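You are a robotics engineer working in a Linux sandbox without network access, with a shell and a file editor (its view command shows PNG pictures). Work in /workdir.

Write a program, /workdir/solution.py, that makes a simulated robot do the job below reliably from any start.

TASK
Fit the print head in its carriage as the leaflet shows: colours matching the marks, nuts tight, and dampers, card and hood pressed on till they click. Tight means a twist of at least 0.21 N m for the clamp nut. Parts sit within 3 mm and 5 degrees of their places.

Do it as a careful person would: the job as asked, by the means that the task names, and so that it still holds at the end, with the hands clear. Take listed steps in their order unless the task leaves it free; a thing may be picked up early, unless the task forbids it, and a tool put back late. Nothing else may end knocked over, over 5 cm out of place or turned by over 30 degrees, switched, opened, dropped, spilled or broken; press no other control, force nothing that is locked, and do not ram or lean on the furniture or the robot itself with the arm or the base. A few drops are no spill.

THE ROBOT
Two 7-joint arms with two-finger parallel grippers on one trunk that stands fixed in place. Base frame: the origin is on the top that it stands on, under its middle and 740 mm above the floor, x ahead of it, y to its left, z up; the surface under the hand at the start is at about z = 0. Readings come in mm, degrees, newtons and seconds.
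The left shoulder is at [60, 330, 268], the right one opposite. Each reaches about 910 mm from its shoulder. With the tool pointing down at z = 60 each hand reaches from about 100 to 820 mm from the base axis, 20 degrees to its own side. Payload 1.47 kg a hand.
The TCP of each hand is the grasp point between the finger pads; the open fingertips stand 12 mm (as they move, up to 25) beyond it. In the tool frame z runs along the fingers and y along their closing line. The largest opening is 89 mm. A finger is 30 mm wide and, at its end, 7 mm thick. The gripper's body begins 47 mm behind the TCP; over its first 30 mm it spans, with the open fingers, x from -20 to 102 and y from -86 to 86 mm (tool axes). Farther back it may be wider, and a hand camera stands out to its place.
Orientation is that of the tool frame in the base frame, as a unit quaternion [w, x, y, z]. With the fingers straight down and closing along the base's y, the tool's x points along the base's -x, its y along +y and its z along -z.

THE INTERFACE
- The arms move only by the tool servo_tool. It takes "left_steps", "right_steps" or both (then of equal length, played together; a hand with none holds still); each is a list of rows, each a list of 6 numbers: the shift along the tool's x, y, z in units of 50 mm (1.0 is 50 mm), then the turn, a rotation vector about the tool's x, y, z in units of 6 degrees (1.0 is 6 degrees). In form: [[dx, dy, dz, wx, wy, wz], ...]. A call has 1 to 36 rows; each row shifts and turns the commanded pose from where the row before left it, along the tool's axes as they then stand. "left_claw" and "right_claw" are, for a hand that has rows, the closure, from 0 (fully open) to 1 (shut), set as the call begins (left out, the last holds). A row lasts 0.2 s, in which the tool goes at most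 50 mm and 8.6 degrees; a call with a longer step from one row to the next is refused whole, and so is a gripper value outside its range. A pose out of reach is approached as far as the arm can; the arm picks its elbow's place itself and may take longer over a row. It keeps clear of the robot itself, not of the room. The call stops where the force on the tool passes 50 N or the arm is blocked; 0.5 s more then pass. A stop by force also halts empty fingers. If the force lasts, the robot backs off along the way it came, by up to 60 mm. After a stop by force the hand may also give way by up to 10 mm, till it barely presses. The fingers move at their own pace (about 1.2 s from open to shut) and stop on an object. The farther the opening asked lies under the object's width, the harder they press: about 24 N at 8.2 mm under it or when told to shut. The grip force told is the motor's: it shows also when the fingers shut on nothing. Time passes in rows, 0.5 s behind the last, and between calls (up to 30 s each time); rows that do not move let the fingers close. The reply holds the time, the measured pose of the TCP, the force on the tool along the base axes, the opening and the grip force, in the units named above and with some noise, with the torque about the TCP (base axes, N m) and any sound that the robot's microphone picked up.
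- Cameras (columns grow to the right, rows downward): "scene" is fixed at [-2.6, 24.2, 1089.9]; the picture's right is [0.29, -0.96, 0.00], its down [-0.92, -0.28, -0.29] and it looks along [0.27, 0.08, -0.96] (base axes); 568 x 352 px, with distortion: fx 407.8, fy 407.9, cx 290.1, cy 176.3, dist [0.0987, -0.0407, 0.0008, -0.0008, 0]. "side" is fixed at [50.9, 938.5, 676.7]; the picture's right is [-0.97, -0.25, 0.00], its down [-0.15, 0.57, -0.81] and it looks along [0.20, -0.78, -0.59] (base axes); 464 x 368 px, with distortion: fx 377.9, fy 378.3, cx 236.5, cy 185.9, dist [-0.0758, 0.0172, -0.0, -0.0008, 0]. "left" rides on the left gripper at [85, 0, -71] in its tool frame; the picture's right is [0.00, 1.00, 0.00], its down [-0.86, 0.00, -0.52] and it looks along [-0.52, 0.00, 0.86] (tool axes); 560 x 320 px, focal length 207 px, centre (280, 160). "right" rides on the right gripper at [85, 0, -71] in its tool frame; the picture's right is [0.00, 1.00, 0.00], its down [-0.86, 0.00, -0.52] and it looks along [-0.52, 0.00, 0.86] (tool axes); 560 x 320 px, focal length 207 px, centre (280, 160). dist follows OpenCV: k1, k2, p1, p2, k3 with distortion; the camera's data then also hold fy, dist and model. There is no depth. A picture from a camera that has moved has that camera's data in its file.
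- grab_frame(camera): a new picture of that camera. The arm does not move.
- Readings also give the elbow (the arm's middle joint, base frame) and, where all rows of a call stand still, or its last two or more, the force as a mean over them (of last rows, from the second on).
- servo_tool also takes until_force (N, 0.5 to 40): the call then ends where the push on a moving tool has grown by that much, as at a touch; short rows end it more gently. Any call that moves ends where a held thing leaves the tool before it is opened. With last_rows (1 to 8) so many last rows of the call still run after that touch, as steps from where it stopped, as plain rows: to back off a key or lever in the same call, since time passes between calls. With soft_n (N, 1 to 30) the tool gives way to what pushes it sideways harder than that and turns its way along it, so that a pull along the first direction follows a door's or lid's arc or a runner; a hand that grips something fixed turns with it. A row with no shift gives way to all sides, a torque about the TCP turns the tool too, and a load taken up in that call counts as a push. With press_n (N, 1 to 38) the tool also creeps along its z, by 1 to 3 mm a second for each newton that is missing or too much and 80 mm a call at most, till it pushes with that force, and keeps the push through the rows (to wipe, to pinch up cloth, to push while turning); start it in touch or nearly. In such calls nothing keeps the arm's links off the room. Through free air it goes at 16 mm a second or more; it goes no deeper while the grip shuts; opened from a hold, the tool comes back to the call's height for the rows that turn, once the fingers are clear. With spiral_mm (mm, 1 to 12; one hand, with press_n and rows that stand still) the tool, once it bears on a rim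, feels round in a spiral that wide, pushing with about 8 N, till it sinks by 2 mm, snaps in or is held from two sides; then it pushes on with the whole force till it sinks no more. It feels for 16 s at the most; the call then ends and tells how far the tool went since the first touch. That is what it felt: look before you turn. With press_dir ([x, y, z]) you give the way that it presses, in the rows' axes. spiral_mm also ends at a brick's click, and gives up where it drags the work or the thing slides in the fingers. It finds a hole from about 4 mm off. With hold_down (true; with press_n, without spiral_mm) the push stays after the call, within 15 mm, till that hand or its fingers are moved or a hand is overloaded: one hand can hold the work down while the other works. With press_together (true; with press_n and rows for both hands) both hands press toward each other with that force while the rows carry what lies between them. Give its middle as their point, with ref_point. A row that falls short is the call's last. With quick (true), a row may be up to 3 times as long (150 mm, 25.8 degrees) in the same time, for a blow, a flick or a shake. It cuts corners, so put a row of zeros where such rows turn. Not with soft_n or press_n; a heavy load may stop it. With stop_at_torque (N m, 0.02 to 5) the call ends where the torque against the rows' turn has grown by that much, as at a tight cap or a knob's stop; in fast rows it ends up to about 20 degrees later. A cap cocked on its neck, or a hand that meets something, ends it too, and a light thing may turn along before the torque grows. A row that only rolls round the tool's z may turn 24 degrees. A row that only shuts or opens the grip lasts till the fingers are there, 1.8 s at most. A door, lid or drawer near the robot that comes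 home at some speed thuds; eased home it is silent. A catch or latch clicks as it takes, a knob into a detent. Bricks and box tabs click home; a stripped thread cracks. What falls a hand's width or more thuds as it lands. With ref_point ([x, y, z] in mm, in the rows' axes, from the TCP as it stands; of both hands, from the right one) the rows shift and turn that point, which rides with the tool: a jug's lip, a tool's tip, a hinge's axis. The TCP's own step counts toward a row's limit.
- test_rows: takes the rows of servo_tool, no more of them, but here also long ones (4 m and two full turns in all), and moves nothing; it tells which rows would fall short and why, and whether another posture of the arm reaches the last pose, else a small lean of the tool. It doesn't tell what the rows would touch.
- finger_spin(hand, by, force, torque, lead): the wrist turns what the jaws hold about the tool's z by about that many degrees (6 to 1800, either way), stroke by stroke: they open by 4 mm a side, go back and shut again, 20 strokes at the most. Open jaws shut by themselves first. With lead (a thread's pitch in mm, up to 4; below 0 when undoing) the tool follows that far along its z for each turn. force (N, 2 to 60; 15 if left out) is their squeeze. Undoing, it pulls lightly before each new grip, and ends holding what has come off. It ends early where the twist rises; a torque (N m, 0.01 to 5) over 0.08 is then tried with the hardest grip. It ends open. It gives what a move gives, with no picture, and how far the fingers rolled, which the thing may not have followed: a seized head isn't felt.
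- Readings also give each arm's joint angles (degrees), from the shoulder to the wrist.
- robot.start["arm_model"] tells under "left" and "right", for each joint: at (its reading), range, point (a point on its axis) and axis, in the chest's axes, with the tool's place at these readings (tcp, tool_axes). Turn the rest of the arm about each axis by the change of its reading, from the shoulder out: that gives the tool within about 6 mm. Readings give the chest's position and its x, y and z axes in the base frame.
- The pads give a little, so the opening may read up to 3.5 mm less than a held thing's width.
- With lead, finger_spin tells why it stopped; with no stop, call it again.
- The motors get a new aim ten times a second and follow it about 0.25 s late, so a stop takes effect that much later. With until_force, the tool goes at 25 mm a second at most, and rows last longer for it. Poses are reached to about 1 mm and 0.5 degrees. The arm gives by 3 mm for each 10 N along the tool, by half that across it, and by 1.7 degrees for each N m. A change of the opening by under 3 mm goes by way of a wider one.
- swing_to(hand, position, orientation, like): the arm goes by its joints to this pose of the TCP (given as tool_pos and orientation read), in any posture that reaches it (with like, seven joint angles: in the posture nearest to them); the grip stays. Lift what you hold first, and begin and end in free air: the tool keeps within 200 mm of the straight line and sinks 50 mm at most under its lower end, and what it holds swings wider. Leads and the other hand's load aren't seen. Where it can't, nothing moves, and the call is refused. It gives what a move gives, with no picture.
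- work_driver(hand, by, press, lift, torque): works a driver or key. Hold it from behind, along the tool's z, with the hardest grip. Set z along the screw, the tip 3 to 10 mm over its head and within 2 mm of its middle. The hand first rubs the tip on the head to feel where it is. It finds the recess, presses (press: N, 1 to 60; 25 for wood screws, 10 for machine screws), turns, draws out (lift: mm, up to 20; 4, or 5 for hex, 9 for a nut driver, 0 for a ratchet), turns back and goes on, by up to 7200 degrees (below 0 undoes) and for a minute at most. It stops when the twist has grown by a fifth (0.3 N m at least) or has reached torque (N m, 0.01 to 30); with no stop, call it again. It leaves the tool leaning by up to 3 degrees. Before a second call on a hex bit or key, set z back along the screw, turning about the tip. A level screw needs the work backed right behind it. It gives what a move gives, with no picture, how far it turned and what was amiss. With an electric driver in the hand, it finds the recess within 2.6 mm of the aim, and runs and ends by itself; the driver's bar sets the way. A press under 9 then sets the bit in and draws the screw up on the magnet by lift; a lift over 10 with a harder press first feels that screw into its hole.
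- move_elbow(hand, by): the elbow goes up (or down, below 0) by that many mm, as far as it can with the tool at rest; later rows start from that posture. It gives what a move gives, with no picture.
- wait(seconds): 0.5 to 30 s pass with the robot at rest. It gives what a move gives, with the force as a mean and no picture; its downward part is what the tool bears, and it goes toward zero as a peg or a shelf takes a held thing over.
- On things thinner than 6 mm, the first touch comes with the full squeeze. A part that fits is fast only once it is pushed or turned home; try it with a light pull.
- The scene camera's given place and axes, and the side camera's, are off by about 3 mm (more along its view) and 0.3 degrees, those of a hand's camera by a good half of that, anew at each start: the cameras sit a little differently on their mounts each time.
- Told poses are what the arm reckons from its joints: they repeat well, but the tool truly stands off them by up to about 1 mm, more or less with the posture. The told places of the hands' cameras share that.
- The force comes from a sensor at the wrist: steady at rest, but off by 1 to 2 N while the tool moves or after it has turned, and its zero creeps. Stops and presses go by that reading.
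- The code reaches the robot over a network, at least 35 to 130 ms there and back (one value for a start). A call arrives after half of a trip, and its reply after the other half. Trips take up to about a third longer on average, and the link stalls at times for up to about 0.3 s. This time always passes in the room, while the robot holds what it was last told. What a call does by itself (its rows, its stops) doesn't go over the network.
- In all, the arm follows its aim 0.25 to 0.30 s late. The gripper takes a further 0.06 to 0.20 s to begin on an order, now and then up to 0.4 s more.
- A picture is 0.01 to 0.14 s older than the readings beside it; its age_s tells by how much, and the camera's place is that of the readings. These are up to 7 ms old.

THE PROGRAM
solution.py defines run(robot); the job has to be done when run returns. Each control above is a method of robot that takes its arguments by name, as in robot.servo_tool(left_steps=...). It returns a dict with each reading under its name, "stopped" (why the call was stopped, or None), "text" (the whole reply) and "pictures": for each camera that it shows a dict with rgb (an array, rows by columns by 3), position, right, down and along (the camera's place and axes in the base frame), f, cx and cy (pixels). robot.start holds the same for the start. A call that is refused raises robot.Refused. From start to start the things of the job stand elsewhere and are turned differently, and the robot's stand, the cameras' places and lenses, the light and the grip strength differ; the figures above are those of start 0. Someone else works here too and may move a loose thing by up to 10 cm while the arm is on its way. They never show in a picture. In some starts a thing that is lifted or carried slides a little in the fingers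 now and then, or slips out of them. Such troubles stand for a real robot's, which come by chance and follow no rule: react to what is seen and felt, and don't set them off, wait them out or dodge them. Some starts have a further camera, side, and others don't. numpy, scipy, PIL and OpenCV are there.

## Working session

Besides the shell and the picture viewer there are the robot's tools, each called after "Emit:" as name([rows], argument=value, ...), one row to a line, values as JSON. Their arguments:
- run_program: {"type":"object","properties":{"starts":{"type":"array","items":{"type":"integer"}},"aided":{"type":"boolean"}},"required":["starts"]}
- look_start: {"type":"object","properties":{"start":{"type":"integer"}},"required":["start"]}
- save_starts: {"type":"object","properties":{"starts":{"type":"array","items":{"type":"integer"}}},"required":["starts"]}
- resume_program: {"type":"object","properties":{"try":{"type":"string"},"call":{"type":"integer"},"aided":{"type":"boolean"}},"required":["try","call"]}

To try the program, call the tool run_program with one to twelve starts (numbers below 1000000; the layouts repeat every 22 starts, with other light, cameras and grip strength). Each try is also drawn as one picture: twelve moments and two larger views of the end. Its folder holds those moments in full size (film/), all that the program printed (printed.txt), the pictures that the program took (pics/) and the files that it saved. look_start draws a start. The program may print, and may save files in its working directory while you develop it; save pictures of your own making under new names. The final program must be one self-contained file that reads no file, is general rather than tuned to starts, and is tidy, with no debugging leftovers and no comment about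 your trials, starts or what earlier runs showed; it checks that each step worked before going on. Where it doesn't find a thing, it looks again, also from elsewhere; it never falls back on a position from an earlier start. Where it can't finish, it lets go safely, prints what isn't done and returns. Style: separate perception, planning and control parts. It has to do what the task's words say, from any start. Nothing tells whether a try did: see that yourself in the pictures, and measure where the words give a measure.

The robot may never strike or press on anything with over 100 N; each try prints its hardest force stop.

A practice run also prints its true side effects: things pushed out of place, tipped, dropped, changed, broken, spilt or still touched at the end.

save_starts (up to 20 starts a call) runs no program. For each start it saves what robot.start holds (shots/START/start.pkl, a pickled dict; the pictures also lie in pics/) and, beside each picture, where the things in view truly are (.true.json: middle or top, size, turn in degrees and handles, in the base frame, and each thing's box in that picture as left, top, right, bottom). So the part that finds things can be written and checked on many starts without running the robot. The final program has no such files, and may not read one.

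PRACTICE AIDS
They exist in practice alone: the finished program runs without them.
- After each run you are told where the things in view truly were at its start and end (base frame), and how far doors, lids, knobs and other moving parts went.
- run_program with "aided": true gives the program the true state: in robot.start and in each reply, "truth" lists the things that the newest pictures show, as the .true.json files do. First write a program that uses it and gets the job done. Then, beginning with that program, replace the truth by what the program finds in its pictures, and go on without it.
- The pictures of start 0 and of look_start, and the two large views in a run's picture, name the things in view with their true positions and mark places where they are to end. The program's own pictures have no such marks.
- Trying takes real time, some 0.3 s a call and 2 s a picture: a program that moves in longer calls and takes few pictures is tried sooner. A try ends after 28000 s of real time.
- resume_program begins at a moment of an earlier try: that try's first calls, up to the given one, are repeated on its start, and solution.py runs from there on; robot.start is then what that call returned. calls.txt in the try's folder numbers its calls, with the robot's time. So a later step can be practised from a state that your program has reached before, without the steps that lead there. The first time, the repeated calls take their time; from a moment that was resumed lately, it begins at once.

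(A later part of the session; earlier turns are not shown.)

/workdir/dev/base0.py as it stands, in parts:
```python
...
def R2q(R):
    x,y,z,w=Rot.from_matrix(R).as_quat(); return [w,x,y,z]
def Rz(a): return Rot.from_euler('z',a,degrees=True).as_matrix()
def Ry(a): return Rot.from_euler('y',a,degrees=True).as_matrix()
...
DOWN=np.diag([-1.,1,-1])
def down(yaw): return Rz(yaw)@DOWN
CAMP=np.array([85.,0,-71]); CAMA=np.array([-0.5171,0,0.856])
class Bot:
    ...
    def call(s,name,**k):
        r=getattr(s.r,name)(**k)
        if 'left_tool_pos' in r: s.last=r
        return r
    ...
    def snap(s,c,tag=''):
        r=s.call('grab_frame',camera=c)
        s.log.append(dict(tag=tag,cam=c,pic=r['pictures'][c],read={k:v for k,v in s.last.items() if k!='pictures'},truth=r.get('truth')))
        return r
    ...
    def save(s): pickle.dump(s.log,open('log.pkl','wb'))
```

View /workdir/runs/003_start0/film.png

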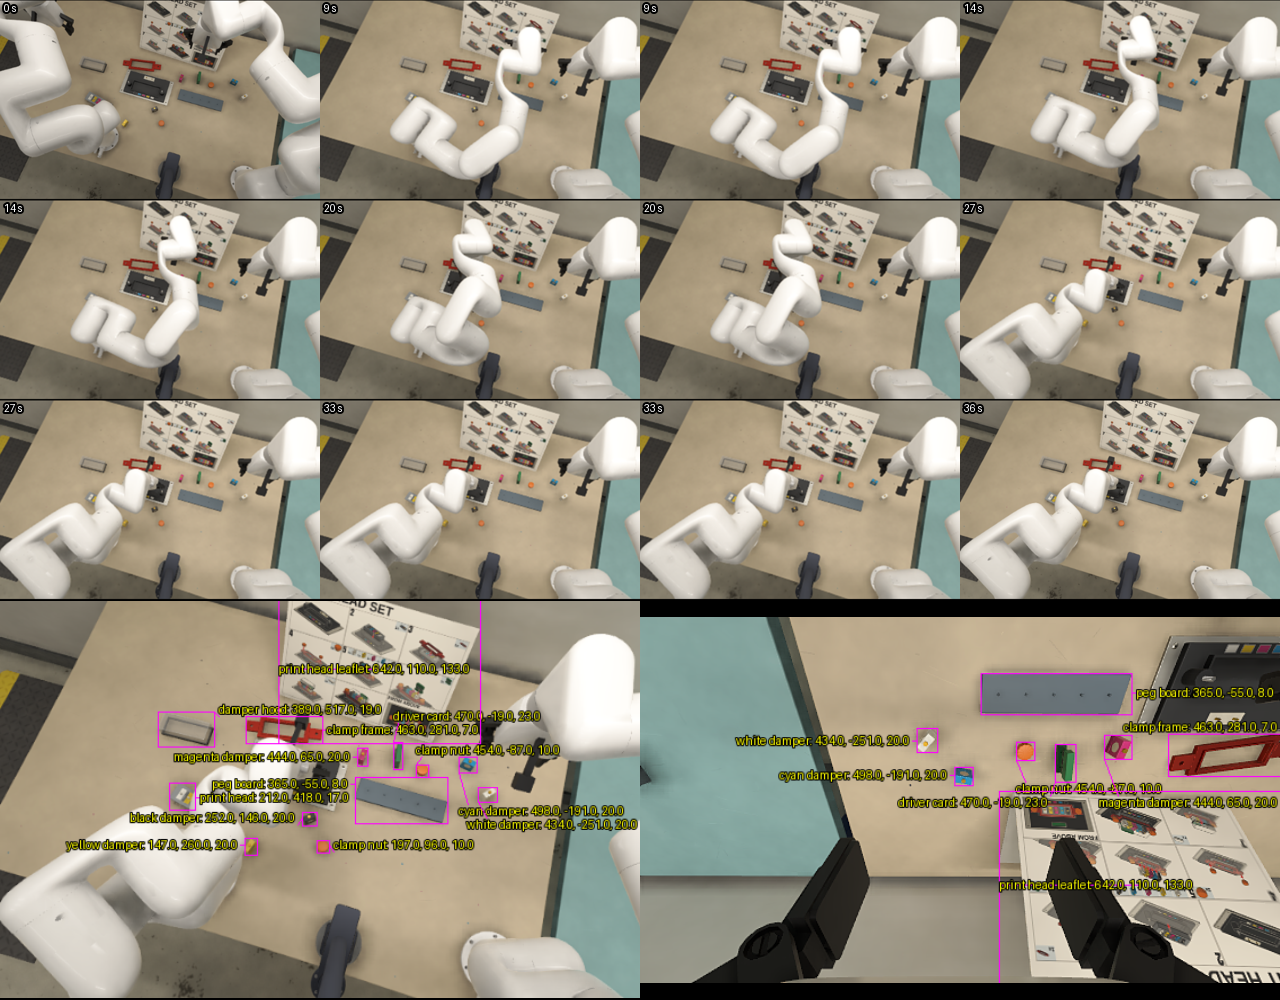

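```bash
cd /workdir && cat > dev/mont.py <<'E'
import sys,pickle,cv2,numpy as np
run,tag=sys.argv[1:3]; sc=float(sys.argv[3]); cols=int(sys.argv[4]); sl=eval('slice('+(sys.argv[5] if len(sys.argv)>5 else 'None')+')')
L=pickle.load(open(run+'/log.pkl','rb'))
ims=[]
for i,e in enumerate(L):
    if tag=='all' or e['tag'].startswith(tag):
        im=e['pic']['rgb'][:,:,::-1]
        if e['cam'] in('left','right'): im=im[::-1,::-1]
        im=cv2.resize(im,(int(560*sc),int(320*sc)),interpolation=cv2.INTER_CUBIC)
        cv2.putText(im,f"{i} {e['tag']}",(5,im.shape[0]-8),0,0.6,(0,0,255),2); ims.append(im)
ims=ims[sl]
while len(ims)%cols: ims.append(ims[0]*0)
cv2.imwrite(sys.argv[6] if len(sys.argv)>6 else 'v/m.png',np.vstack([np.hstack(ims[i:i+cols]) for i in range(0,len(ims),cols)]))
E
python3 dev/mont.py runs/003_start0 leaf 1.7 2; python3 dev/mont.py runs/003_start0 c 1.7 2 0,4 v/m2.png
```

```text
(no output)
```

View /workdir/v/m.png

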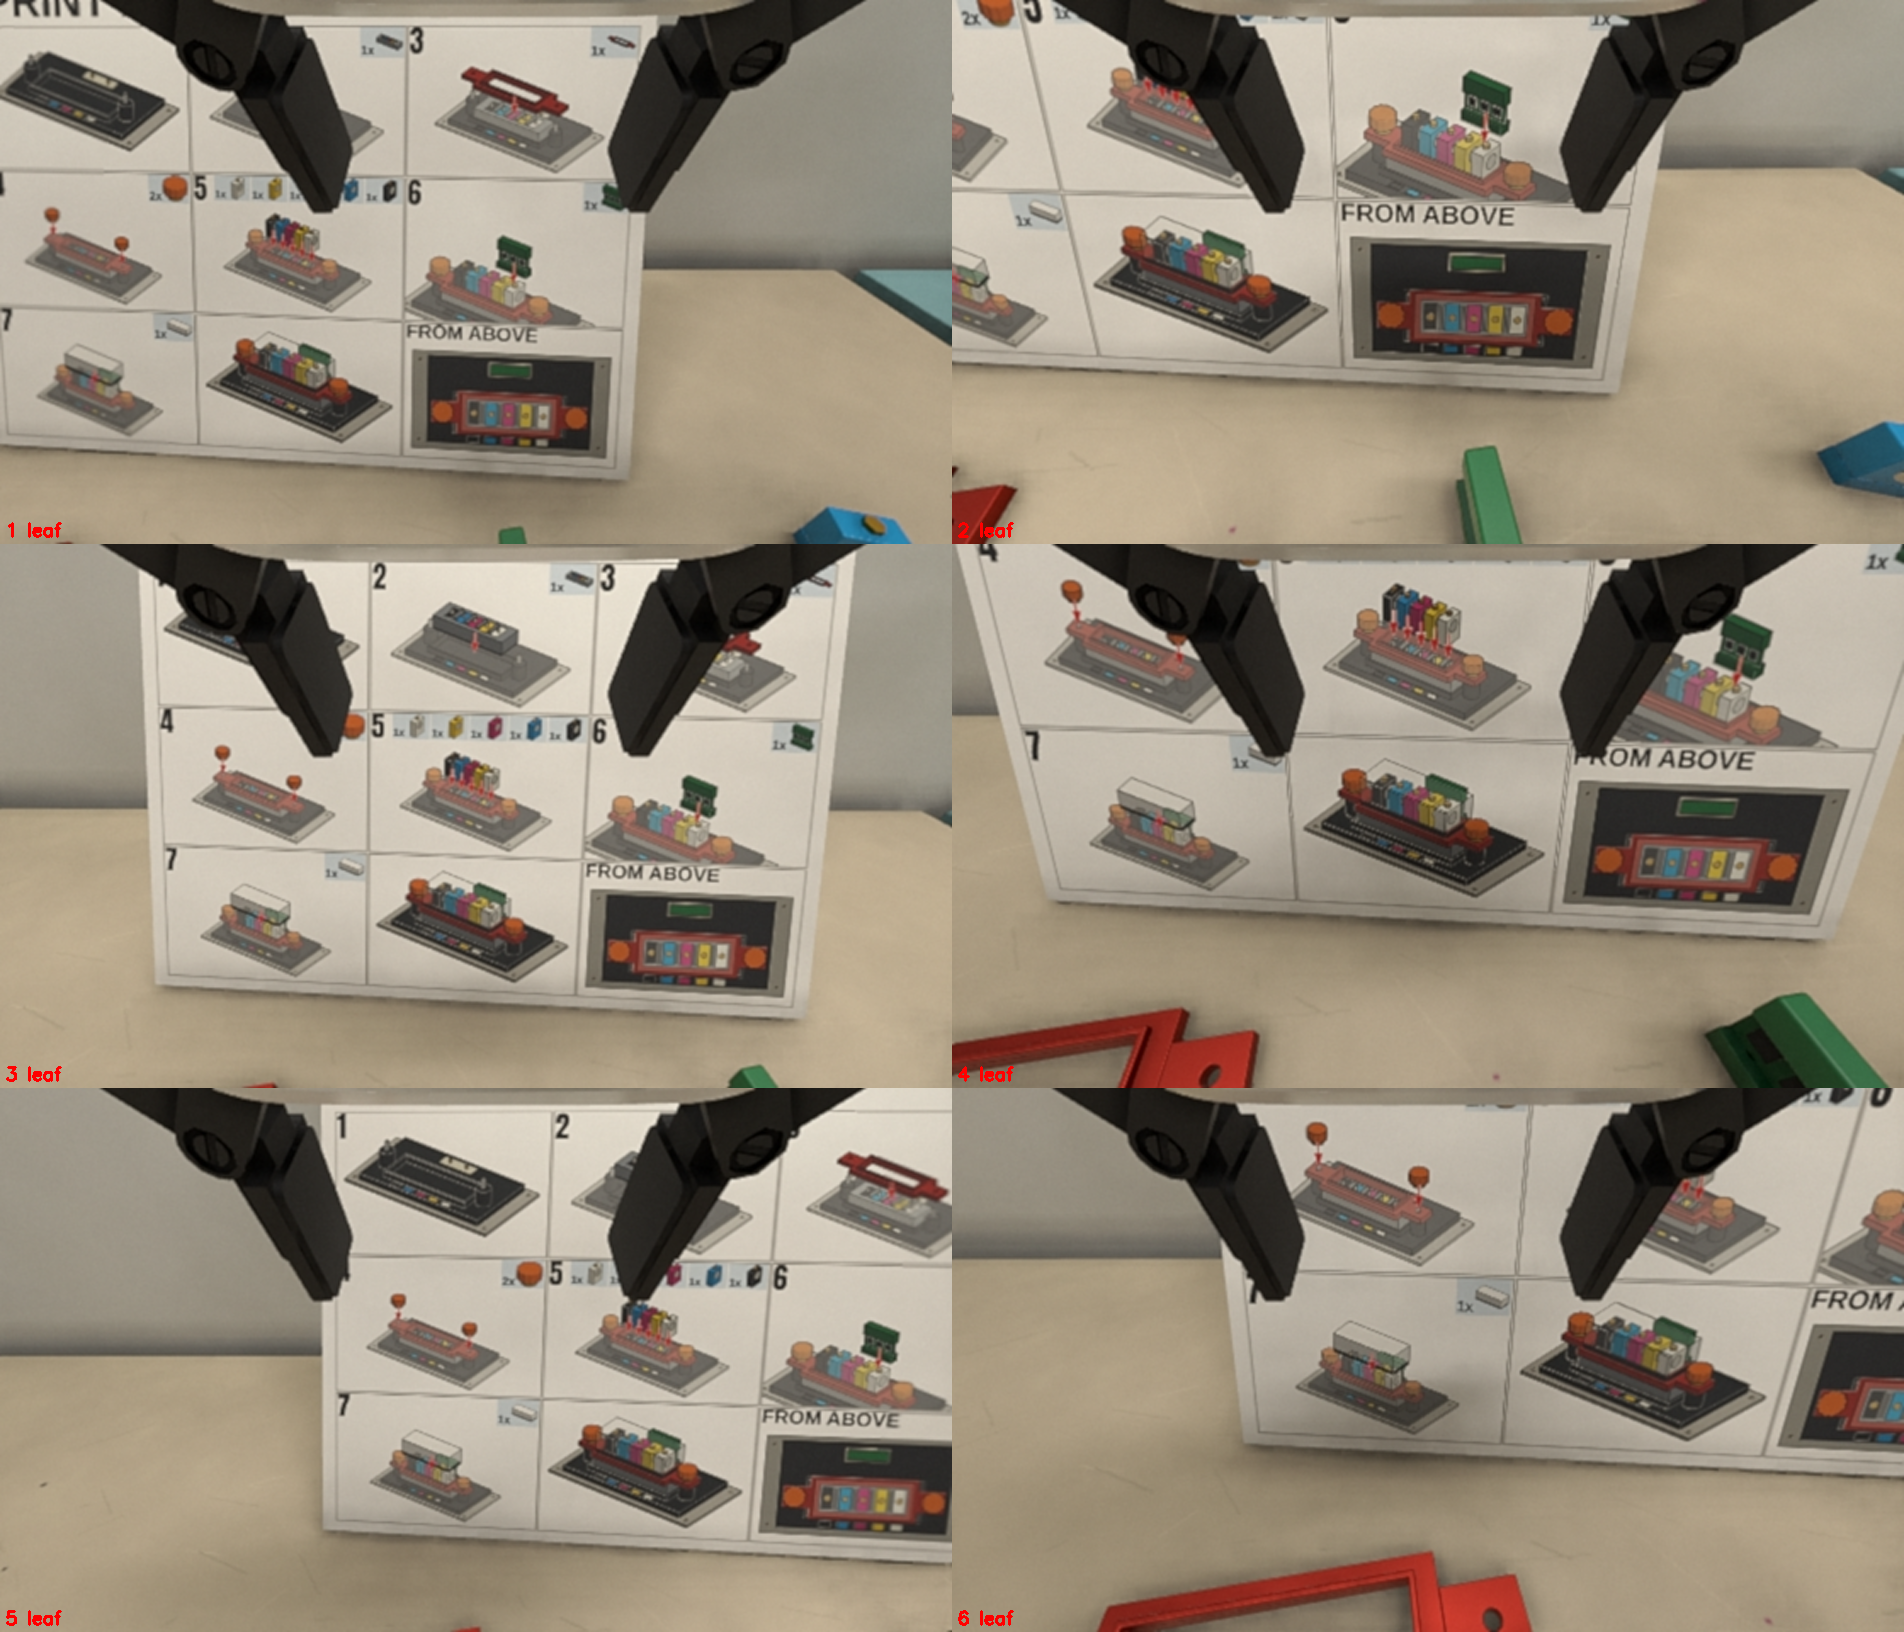

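View /workdir/v/m2.png

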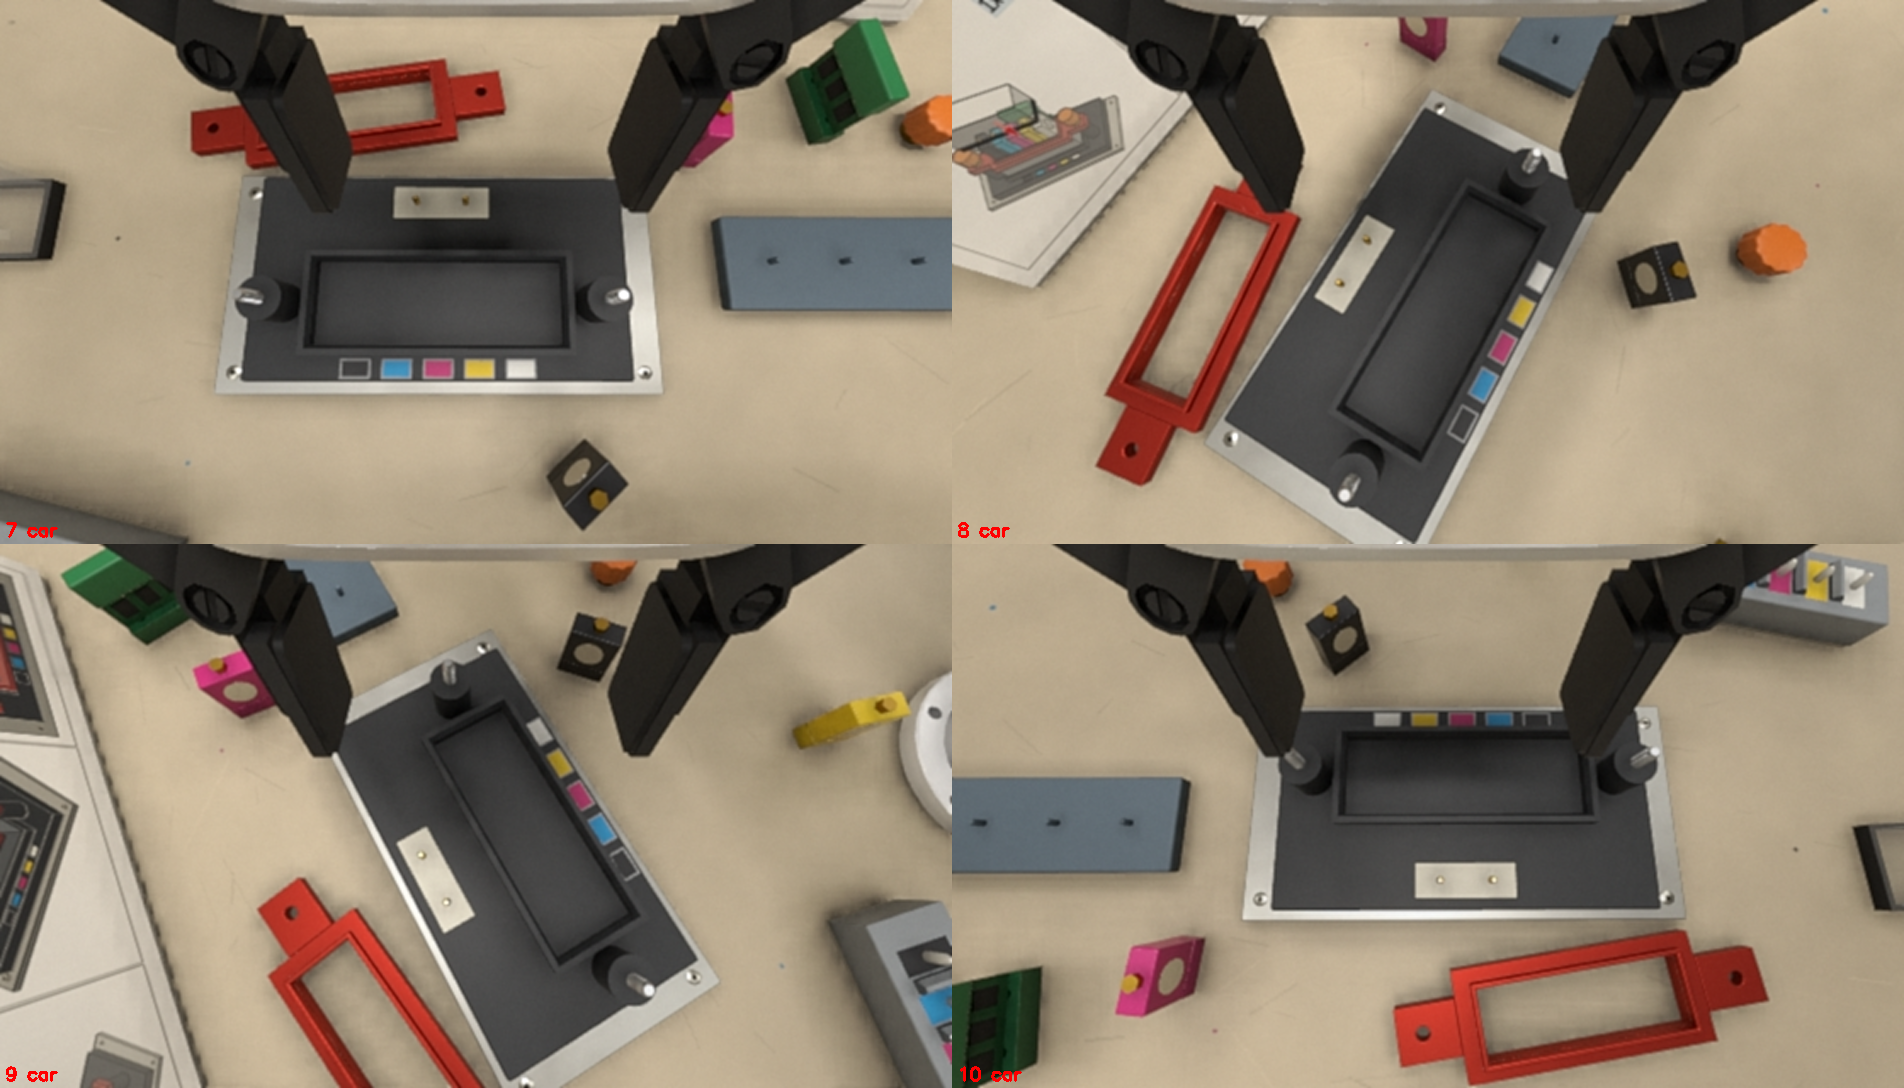

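```bash
cd /workdir && cat > /tmp/k.py <<'E'
import pickle,numpy as np
from scipy.spatial.transform import Rotation as Rot
np.set_printoptions(precision=2,suppress=True,linewidth=150)
for st in (0,1):
  s=pickle.load(open(f'shots/{st}/start.pkl','rb'))
  for h in ('left','right'):
    m=s['arm_model'][h]
    q=np.array([0,0,0,180,0,0,0.]); dq=q-m['at']
    R=np.eye(3);t=np.zeros(3)
    P=[];A=[]
    for i in range(7):
        p=np.array(m['point'][i]);a=np.array(m['axis'][i])
        P.append(R@p+t);A.append(R@a)
        Ri=Rot.from_rotvec(a/np.linalg.norm(a)*dq[i],degrees=True).as_matrix()
        t=t+R@(p-Ri@p);R=R@Ri
    print(h);print(np.hstack([P,A]));print(R@m['tcp']+t, (R@np.array(m['tool_axes']).T).T.ravel())
E
python3 /tmp/k.py
cat > /tmp/m.py <<'E'
import cv2, numpy as np
ims=[cv2.resize(cv2.imread(f'shots/{i}/pics/000_side.png'),None,fx=2,fy=2,interpolation=cv2.INTER_CUBIC) for i in (12,22,21,28)]
for im in ims:
    for x in range(0,928,100): cv2.line(im,(x,0),(x,8),(0,0,255)); cv2.putText(im,str(x//2),(x,20),0,.4,(0,0,255))
    for x in range(0,736,100): cv2.line(im,(0,x),(8,x),(0,0,255)); cv2.putText(im,str(x//2),(10,x),0,.4,(0,0,255))
cv2.imwrite('v/m.png',np.vstack([np.hstack(ims[r*2:r*2+2]) for r in range(2)]))
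E
python3 /tmp/m.py
```

```text
left
[[  60.    330.      0.      0.      0.     -1.  ]
 [  60.    330.      0.     -0.      1.      0.  ]
 [  60.04  329.99  293.     -0.      0.     -1.  ]
 [ 112.54  329.96  292.99   -0.      1.      0.  ]
 [ 190.09  329.97  -49.51    0.     -0.      1.  ]
 [ 190.09  329.97  -49.51   -0.      1.     -0.  ]
 [ 266.08  330.08 -146.55   -0.     -0.      1.  ]]
[ 266.06  330.15 -296.35] [ 1.  0.  0.  0. -1. -0.  0.  0. -1.]
right
[[  60.   -330.      0.      0.      0.      1.  ]
 [  60.   -330.      0.     -0.      1.      0.  ]
 [  60.06 -329.98  293.04   -0.      0.      1.  ]
 [ 112.51 -329.99  293.02   -0.      1.     -0.  ]
 [ 190.02 -329.94  -49.46    0.     -0.     -1.  ]
 [ 190.02 -329.94  -49.46   -0.      1.     -0.  ]
 [ 265.96 -329.98 -146.47   -0.     -0.     -1.  ]]
[ 265.94 -330.   -296.27] [ 1.  0. -0.  0. -1.  0. -0. -0. -1.]
left
[[  60.    330.      0.      0.      0.     -1.  ]
 [  60.    330.      0.     -0.      1.      0.  ]
 [  60.01  329.98  293.04   -0.     -0.     -1.  ]
 [ 112.54  330.02  293.03   -0.      1.     -0.  ]
 [ 190.02  330.    -49.47    0.      0.      1.  ]
 [ 190.02  330.    -49.47   -0.      1.     -0.  ]
 [ 265.98  329.98 -146.48    0.      0.      1.  ]]
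[ 265.91  329.97 -296.28] [ 1.  0. -0.  0. -1.  0. -0. -0. -1.]
right
[[  60.   -330.      0.      0.      0.      1.  ]
 [  60.   -330.      0.      0.      1.      0.  ]
 [  60.03 -329.98  293.07    0.     -0.      1.  ]
 [ 112.55 -330.01  293.03    0.      1.      0.  ]
 [ 190.07 -330.06  -49.41   -0.     -0.     -1.  ]
 [ 190.07 -330.06  -49.41   -0.      1.     -0.  ]
 [ 266.09 -330.01 -146.43   -0.      0.     -1.  ]]
[ 266.12 -330.   -296.23] [ 1.  0. -0.  0. -1. -0. -0.  0. -1.]
```

View /workdir/v/m.png

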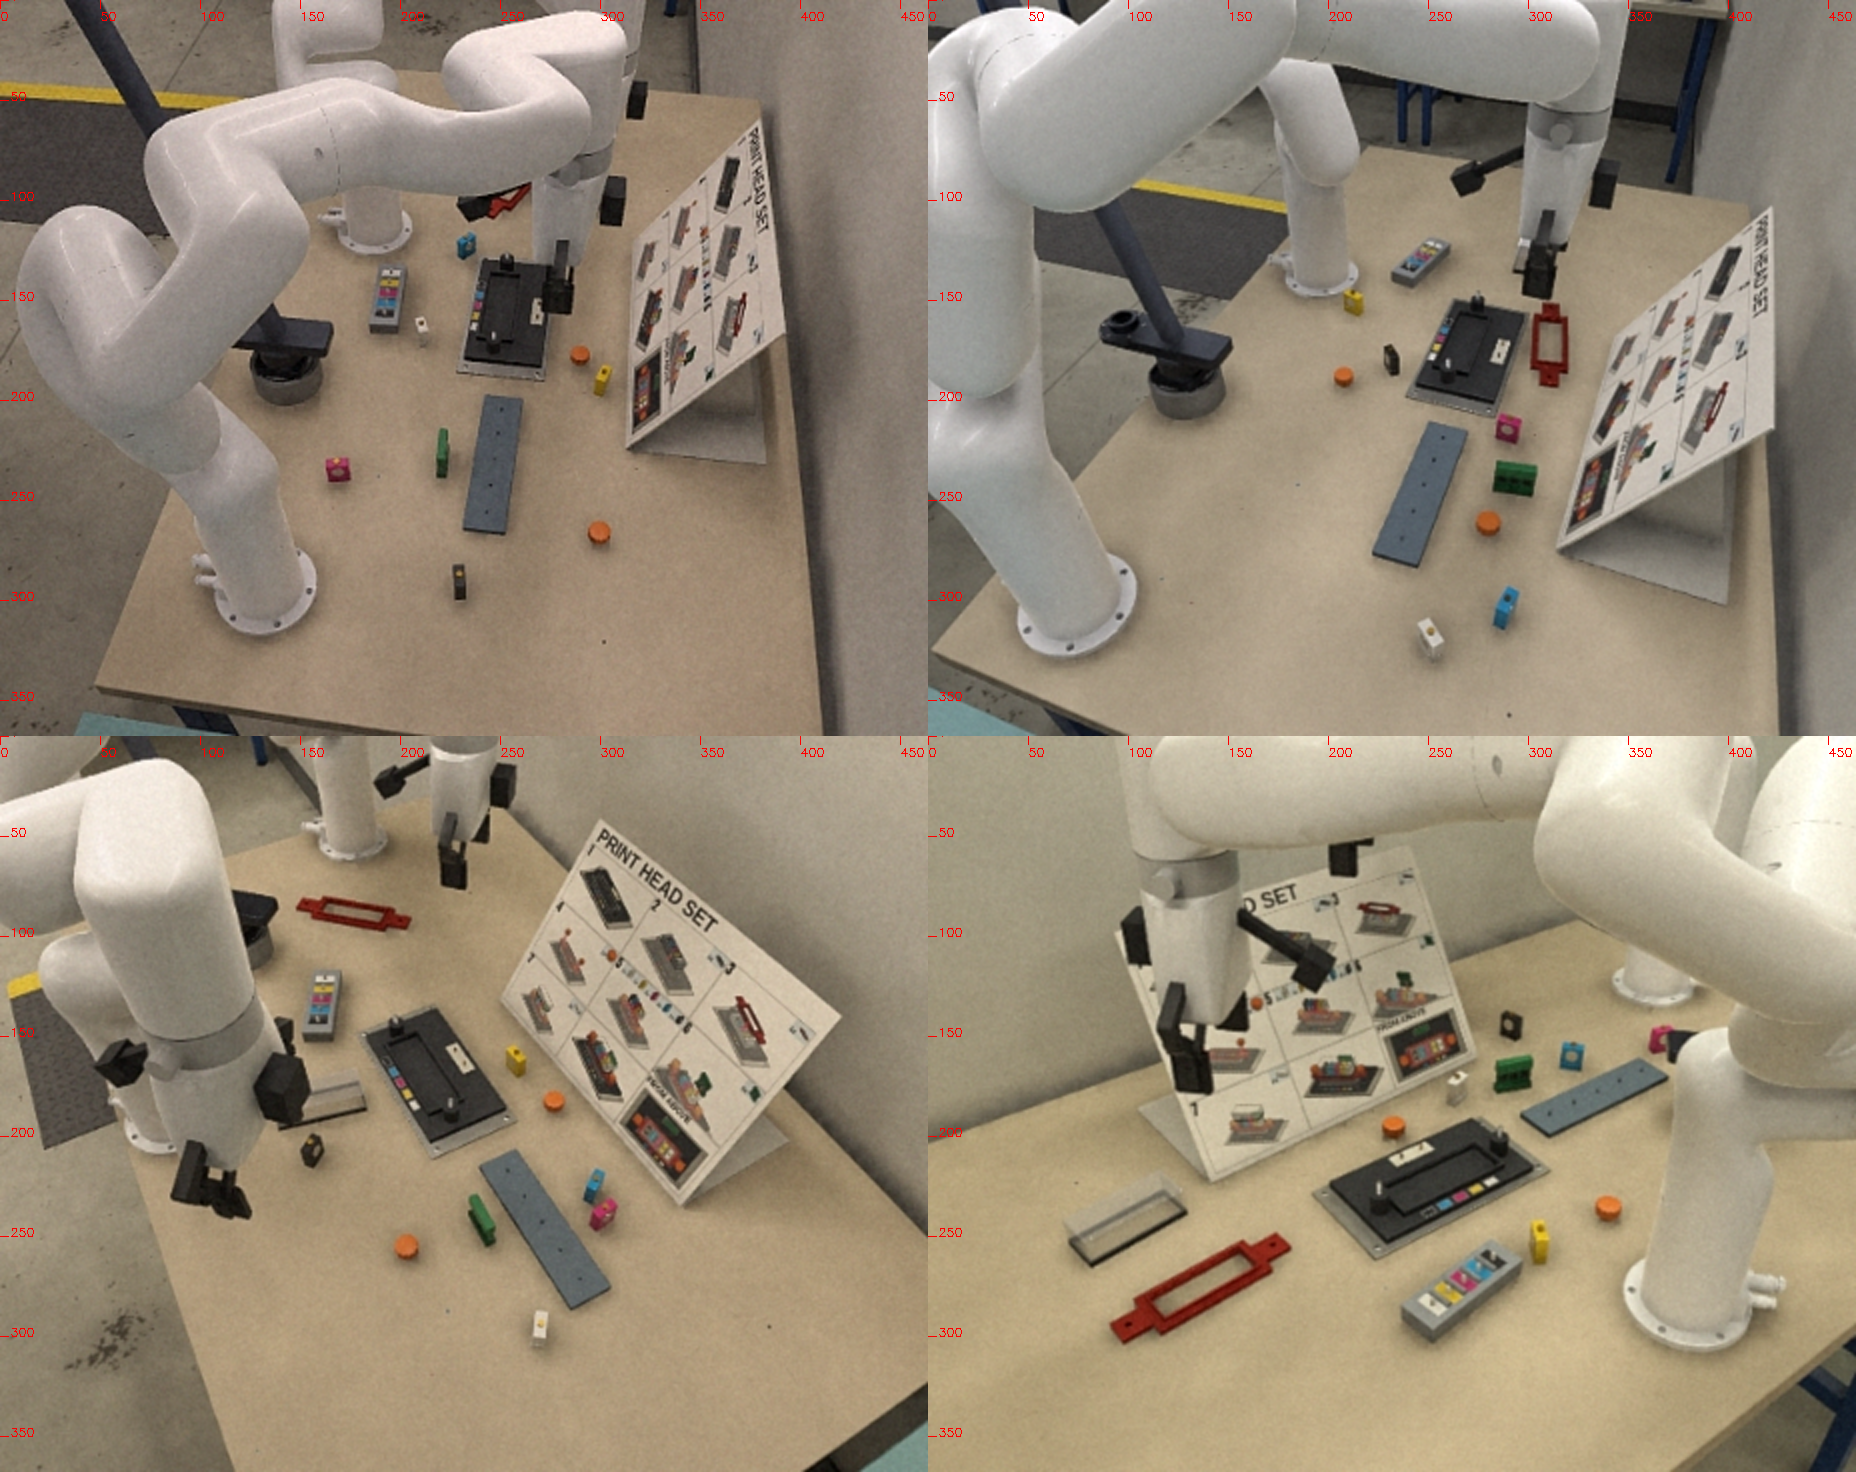

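```bash
cd /workdir && cat >> dev/base0.py <<'E'
import math
def unit(v): return v/np.linalg.norm(v)
SH={'left':np.array([60.,330,268]),'right':np.array([60.,-330,268])}
SG={'left':-1,'right':1}
L1=math.hypot(293,52.5);A1=math.atan2(52.5,293);L2=math.hypot(342.5,77.5);A2=math.atan2(77.5,342.5)
def ik(h,p,R):
    z=R[:,2];F=np.array(p)-SH[h]-z*246.8
    n=unit(np.array([-F[1],F[0],0]))
    for it in range(30):
        u=unit(np.cross(z,n)); W=F-76*u
        j1=math.atan2(W[1],W[0]); r=math.hypot(W[0],W[1]); d=math.hypot(r,W[2])
        c1=(L1*L1+d*d-L2*L2)/(2*L1*d); c2=(L1*L1+L2*L2-d*d)/(2*L1*L2)
        if abs(c1)>1 or abs(c2)>1: return None
        j2=math.atan2(r,W[2])-math.acos(c1)-A1
        j4=math.acos(c2)-A1-A2
        rad=np.array([math.cos(j1),math.sin(j1),0]); lat=np.array([-rad[1],rad[0],0])
        f=rad*math.sin(j4-j2)-np.array([0,0,math.cos(j4-j2)])
        m=np.cross(f,z)
        m=lat if np.linalg.norm(m)<1e-6 else unit(m)
        if m@n<0: m=-m
        if np.linalg.norm(m-n)<1e-5: break
        n=m
    j5=math.atan2(np.cross(lat,n)@f,lat@n); j6=math.atan2(np.cross(f,z)@n,f@z)
    j7=math.atan2(np.cross(u,R[:,0])@z,u@R[:,0])
    s=SG[h]
    return np.degrees([s*j1,j2,0,math.pi-j4,s*j5,j6,s*j7])
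def swing(b,h,p,R,verbose=False):
    q=ik(h,p,R)
    if q is None: print('no ik',h,p); return None
    q[6]=np.clip(q[6],-174,174)
    t=b.last['clock']
    try: r=b.call('swing_to',hand=h,position=[float(x) for x in p],orientation=[float(x) for x in R2q(R)],like=[float(x) for x in q])
    except b.r.Refused as e: print('refused',h,np.round(p),np.round(q),e); return None
    if verbose or r['stopped']: print('swing',h,np.round(p,1),r[h+'_tool_pos'],np.round(q,1),r[h+'_joint angles'],round(r['clock']-t,1),r['stopped'])
    return r
def lookpose(target,yaw,dist,pitch=0):
    R=Rz(yaw)@DOWN@Ry(pitch)
    return np.array(target,float)-R@CAMA*dist-R@CAMP,R
def truth(robot):
    T={}
    for t in robot.start['truth']:
        n=t['name']
        if n in T and T[n]['centre']!=t['centre']: n+='2'
        T[n]=t
    return T
np.set_printoptions(suppress=True,linewidth=200,precision=2)
E
cat > dev/e2.py <<'E'
def run(robot):
    b=Bot(robot); T=truth(robot)
    swing(b,'right',[250,-520,300],down(135),1)
    def orbit(h,name,c,top,yaw0,obl=True,d1=125,n=4):
        swing(b,h,[c[0],c[1],200],down(yaw0),1)
        for k in range(n):
            p,R=lookpose([c[0],c[1],top],yaw0+k*360/n,d1,0)
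            p=p-R[:,0]*20
            if swing(b,h,p,R,1): b.call('wait',seconds=0.5); b.snap(h,name)
        if obl:
          for k in range(4):
            p,R=lookpose([c[0],c[1],top],yaw0+k*90+obl,d1+45,-25)
            p=p+np.array([0,0,0])
            if swing(b,h,p,R,1): b.call('wait',seconds=0.5); b.snap(h,name)
        swing(b,h,[c[0],c[1],200],down(yaw0),1)
    t=T['damper hood']; orbit('left','hood',t['centre'],38,t['yaw'],obl=1)
    orbit('left','car',[365,200],45,-10,obl=1)
    orbit('left','carstud',[350,283],50,-10,obl=0)
    orbit('left','carpin',[410,200],45,-10,obl=0)
    t=T['clamp frame']; orbit('left','frame',t['centre'],35,t['yaw'],obl=0)
    t=T['black damper']; orbit('left','black',t['centre'],42,t['yaw'],obl=0)
    swing(b,'left',[250,520,300],down(-135),1)
    t=T['print head']; orbit('left','head',t['centre'],40,t['yaw'],obl=0)
    swing(b,'left',[60,630,300],down(-90),1)
    t=T['white damper']; orbit('right','white',t['centre'],40,t['yaw'],obl=1)
    t=T['driver card']; orbit('right','card',t['centre'],46,t['yaw'],obl=0)
    for n in ('clamp nut','clamp nut2'):
        t=T[n]; orbit('right','nut',t['centre'],42,t['yaw'],obl=(t['centre'][0]<300))
    orbit('right','peg',[365,-55],42,0,obl=0)
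    b.save()
E
cat dev/base0.py dev/e2.py > solution.py; cat dev/base0.py > /tmp/t.py; cat >> /tmp/t.py <<'E'
print(ik('right',[400.8,-199.2,331],down(0)))
print(ik('left',[400.8,199.2,331],down(30)@Ry(25)))
E
python3 /tmp/t.py
```

```text
[  21.    -22.11    0.    121.82    0.     80.28 -159.  ]
[   9.92   -7.16    0.    107.61   15.93   98.89 -140.3 ]
```

Emit:
run_program(starts=[0], aided=true)

```text
start 0: the program ran to its end; ended at 377 s after 217 calls; force stops 0; side effects: none; picture: runs/004_start0/film.png
truly, at the start (base frame, mm): print head middle [212.0, 418.0, 17.0], turned 77.0 degrees; clamp frame middle [463.0, 281.0, 7.0], turned -81.0 degrees; clamp nut middle [197.0, 96.0, 10.0], turned -7.0 degrees; clamp nut middle [454.0, -87.0, 10.0], turned 122.0 degrees; black damper middle [252.0, 146.0, 20.0], turned -139.0 degrees; cyan damper middle [498.0, -191.0, 20.0], turned -12.0 degrees; magenta damper middle [444.0, 65.0, 20.0], turned -96.0 degrees; yellow damper middle [147.0, 260.0, 20.0], turned -108.0 degrees; white damper middle [434.0, -251.0, 20.0], turned 48.0 degrees; driver card middle [470.0, -19.0, 23.0], turned 8.0 degrees; damper hood middle [389.0, 517.0, 19.0], turned 92.0 degrees; print head leaflet middle [642.0, 110.0, 133.0], turned -93.0 degrees; peg board middle [365.0, -55.0, 8.0], turned -90.0 degrees
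truly, at the end (base frame, mm): print head middle [176.0, 427.0, 17.0], turned 90.0 degrees; clamp frame middle [463.0, 281.0, 7.0], turned -81.0 degrees; clamp nut middle [197.0, 96.0, 10.0], turned -7.0 degrees; clamp nut middle [454.0, -87.0, 10.0], turned 122.0 degrees; black damper middle [252.0, 146.0, 20.0], turned -139.0 degrees; cyan damper middle [498.0, -191.0, 20.0], turned -12.0 degrees; magenta damper middle [444.0, 65.0, 20.0], turned -96.0 degrees; yellow damper middle [147.0, 260.0, 20.0], turned -108.0 degrees; white damper middle [434.0, -251.0, 20.0], turned 48.0 degrees; driver card middle [470.0, -19.0, 23.0], turned 8.0 degrees; damper hood middle [421.0, 467.0, 19.0], turned 107.0 degrees; peg board middle [365.0, -55.0, 8.0], turned -90.0 degrees; print head leaflet middle [642.0, 110.0, 133.0], turned -93.0 degrees
ht [163.1  99.6 108.3] [162.4, 99.8, 108.6] [ 86.3   6.7   0.  132.  -34.6  48.  -62.6] [79.2, 6.7, 7.4, 131.9, -35.7, 48.4, -62.0] 1.9 None
swing right [193.4  62.1 108.3] [193.1, 62.0, 108.0] [ 80.3  -5.    0.  150.9   9.8   9.2 104.5] [70.5, -7.6, 4.8, 157.3, 36.9, 7.0, 135.5] 4.9 None
swing right [230.9  92.4 108.3] [231.3, 92.1, 108.1] [ 58.2  14.7   0.  119.8  26.1  59.7  48.1] [58.4, 14.7, -0.2, 119.8, 26.2, 59.8, 48.0] 2.6 None
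refused right [201. 130. 108.] [75. 29.  0. 96. -4. 80. -8.] it found no way there; nothing moved
swing right [197.  96. 200.] [196.7, 96.2, 200.4] [  72.2   -2.4    0.   124.5   -0.    57.9 -100.8] [56.9, -2.6, 15.1, 124.5, 1.1, 57.9, -101.8] 3.9 None
swing right [454. -87. 200.] [454.4, -86.9, 200.5] [ 31.7   0.4   0.  121.2  -0.   58.3  89.7] [31.7, 0.5, -0.1, 121.1, 0.2, 58.4, 89.2] 4.6 None
swing right [432.6 -52.8  78. ] [432.5, -52.6, 77.8] [ 36.6  12.2   0.  129.    0.   38.8  94.6] [34.3, 12.3, 2.3, 128.9, -0.7, 38.8, 95.3] 1.2 None
swing right [ 419.8 -108.4   78. ] [419.6, -108.2, 77.7] [ 31.6   5.6   0.  138.    0.   36.4  -0.4] [27.7, 5.6, 3.8, 138.1, -0.3, 36.2, -0.3] 2.8 None
swing right [ 475.4 -121.2   78. ] [476.0, -121.6, 78.1] [ 26.7  12.3   0.  128.9   0.   38.8 -95.3] [25.7, 12.4, 0.9, 128.8, -0.3, 38.7, -95.3] 2.8 None
swing right [488.2 -65.6  78. ] [488.0, -65.8, 77.9] [ 31.7  18.3   0.  120.1   0.   41.6 174. ] [44.6, 18.8, -13.3, 120.2, 6.4, 41.7, 175.1] 6.2 None
swing right [454. -87. 200.] [453.8, -87.4, 199.8] [ 31.7   0.4   0.  121.2  -0.   58.3  89.7] [37.2, 0.4, -5.5, 121.3, 0.0, 58.4, 89.6] 2.6 None
swing right [365 -55 200] [364.8, -55.3, 200.2] [  42.    -9.3    0.   131.9    0.    57.5 -138. ] [41.9, -9.6, 0.2, 132.1, 0.0, 57.2, -137.9] 5.3 None
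swing right [405.4 -55.   78. ] [405.0, -55.6, 78.1] [  38.5    8.6    0.   134.     0.    37.4 -141.5] [39.4, 8.6, -0.9, 134.0, 0.2, 37.6, -141.6] 1.2 None
swing right [365.  -14.6  78. ] [364.6, -14.4, 77.8] [ 46.    8.2   0.  134.6   0.   37.2 136. ] [45.8, 8.1, 0.2, 134.7, -0.1, 37.0, 136.3] 6.3 None
swing right [324.6 -55.   78. ] [324.0, -54.7, 78.0] [ 46.1  -1.1   0.  146.4   0.   34.8  46.1] [41.2, -1.2, 5.1, 146.5, -0.3, 34.6, 46.6] 2.7 None
swing right [365.  -95.4  78. ] [365.5, -95.4, 77.4] [ 37.6  -0.6   0.  145.7   0.   34.9 -52.4] [36.4, -0.4, 1.1, 145.6, -0.1, 34.9, -52.3] 2.9 None
swing right [365 -55 200] [365.2, -54.7, 199.9] [  42.    -9.3    0.   131.9    0.    57.5 -138. ] [41.3, -9.3, 0.7, 131.8, 0.2, 57.5, -137.9] 2.6 None
```

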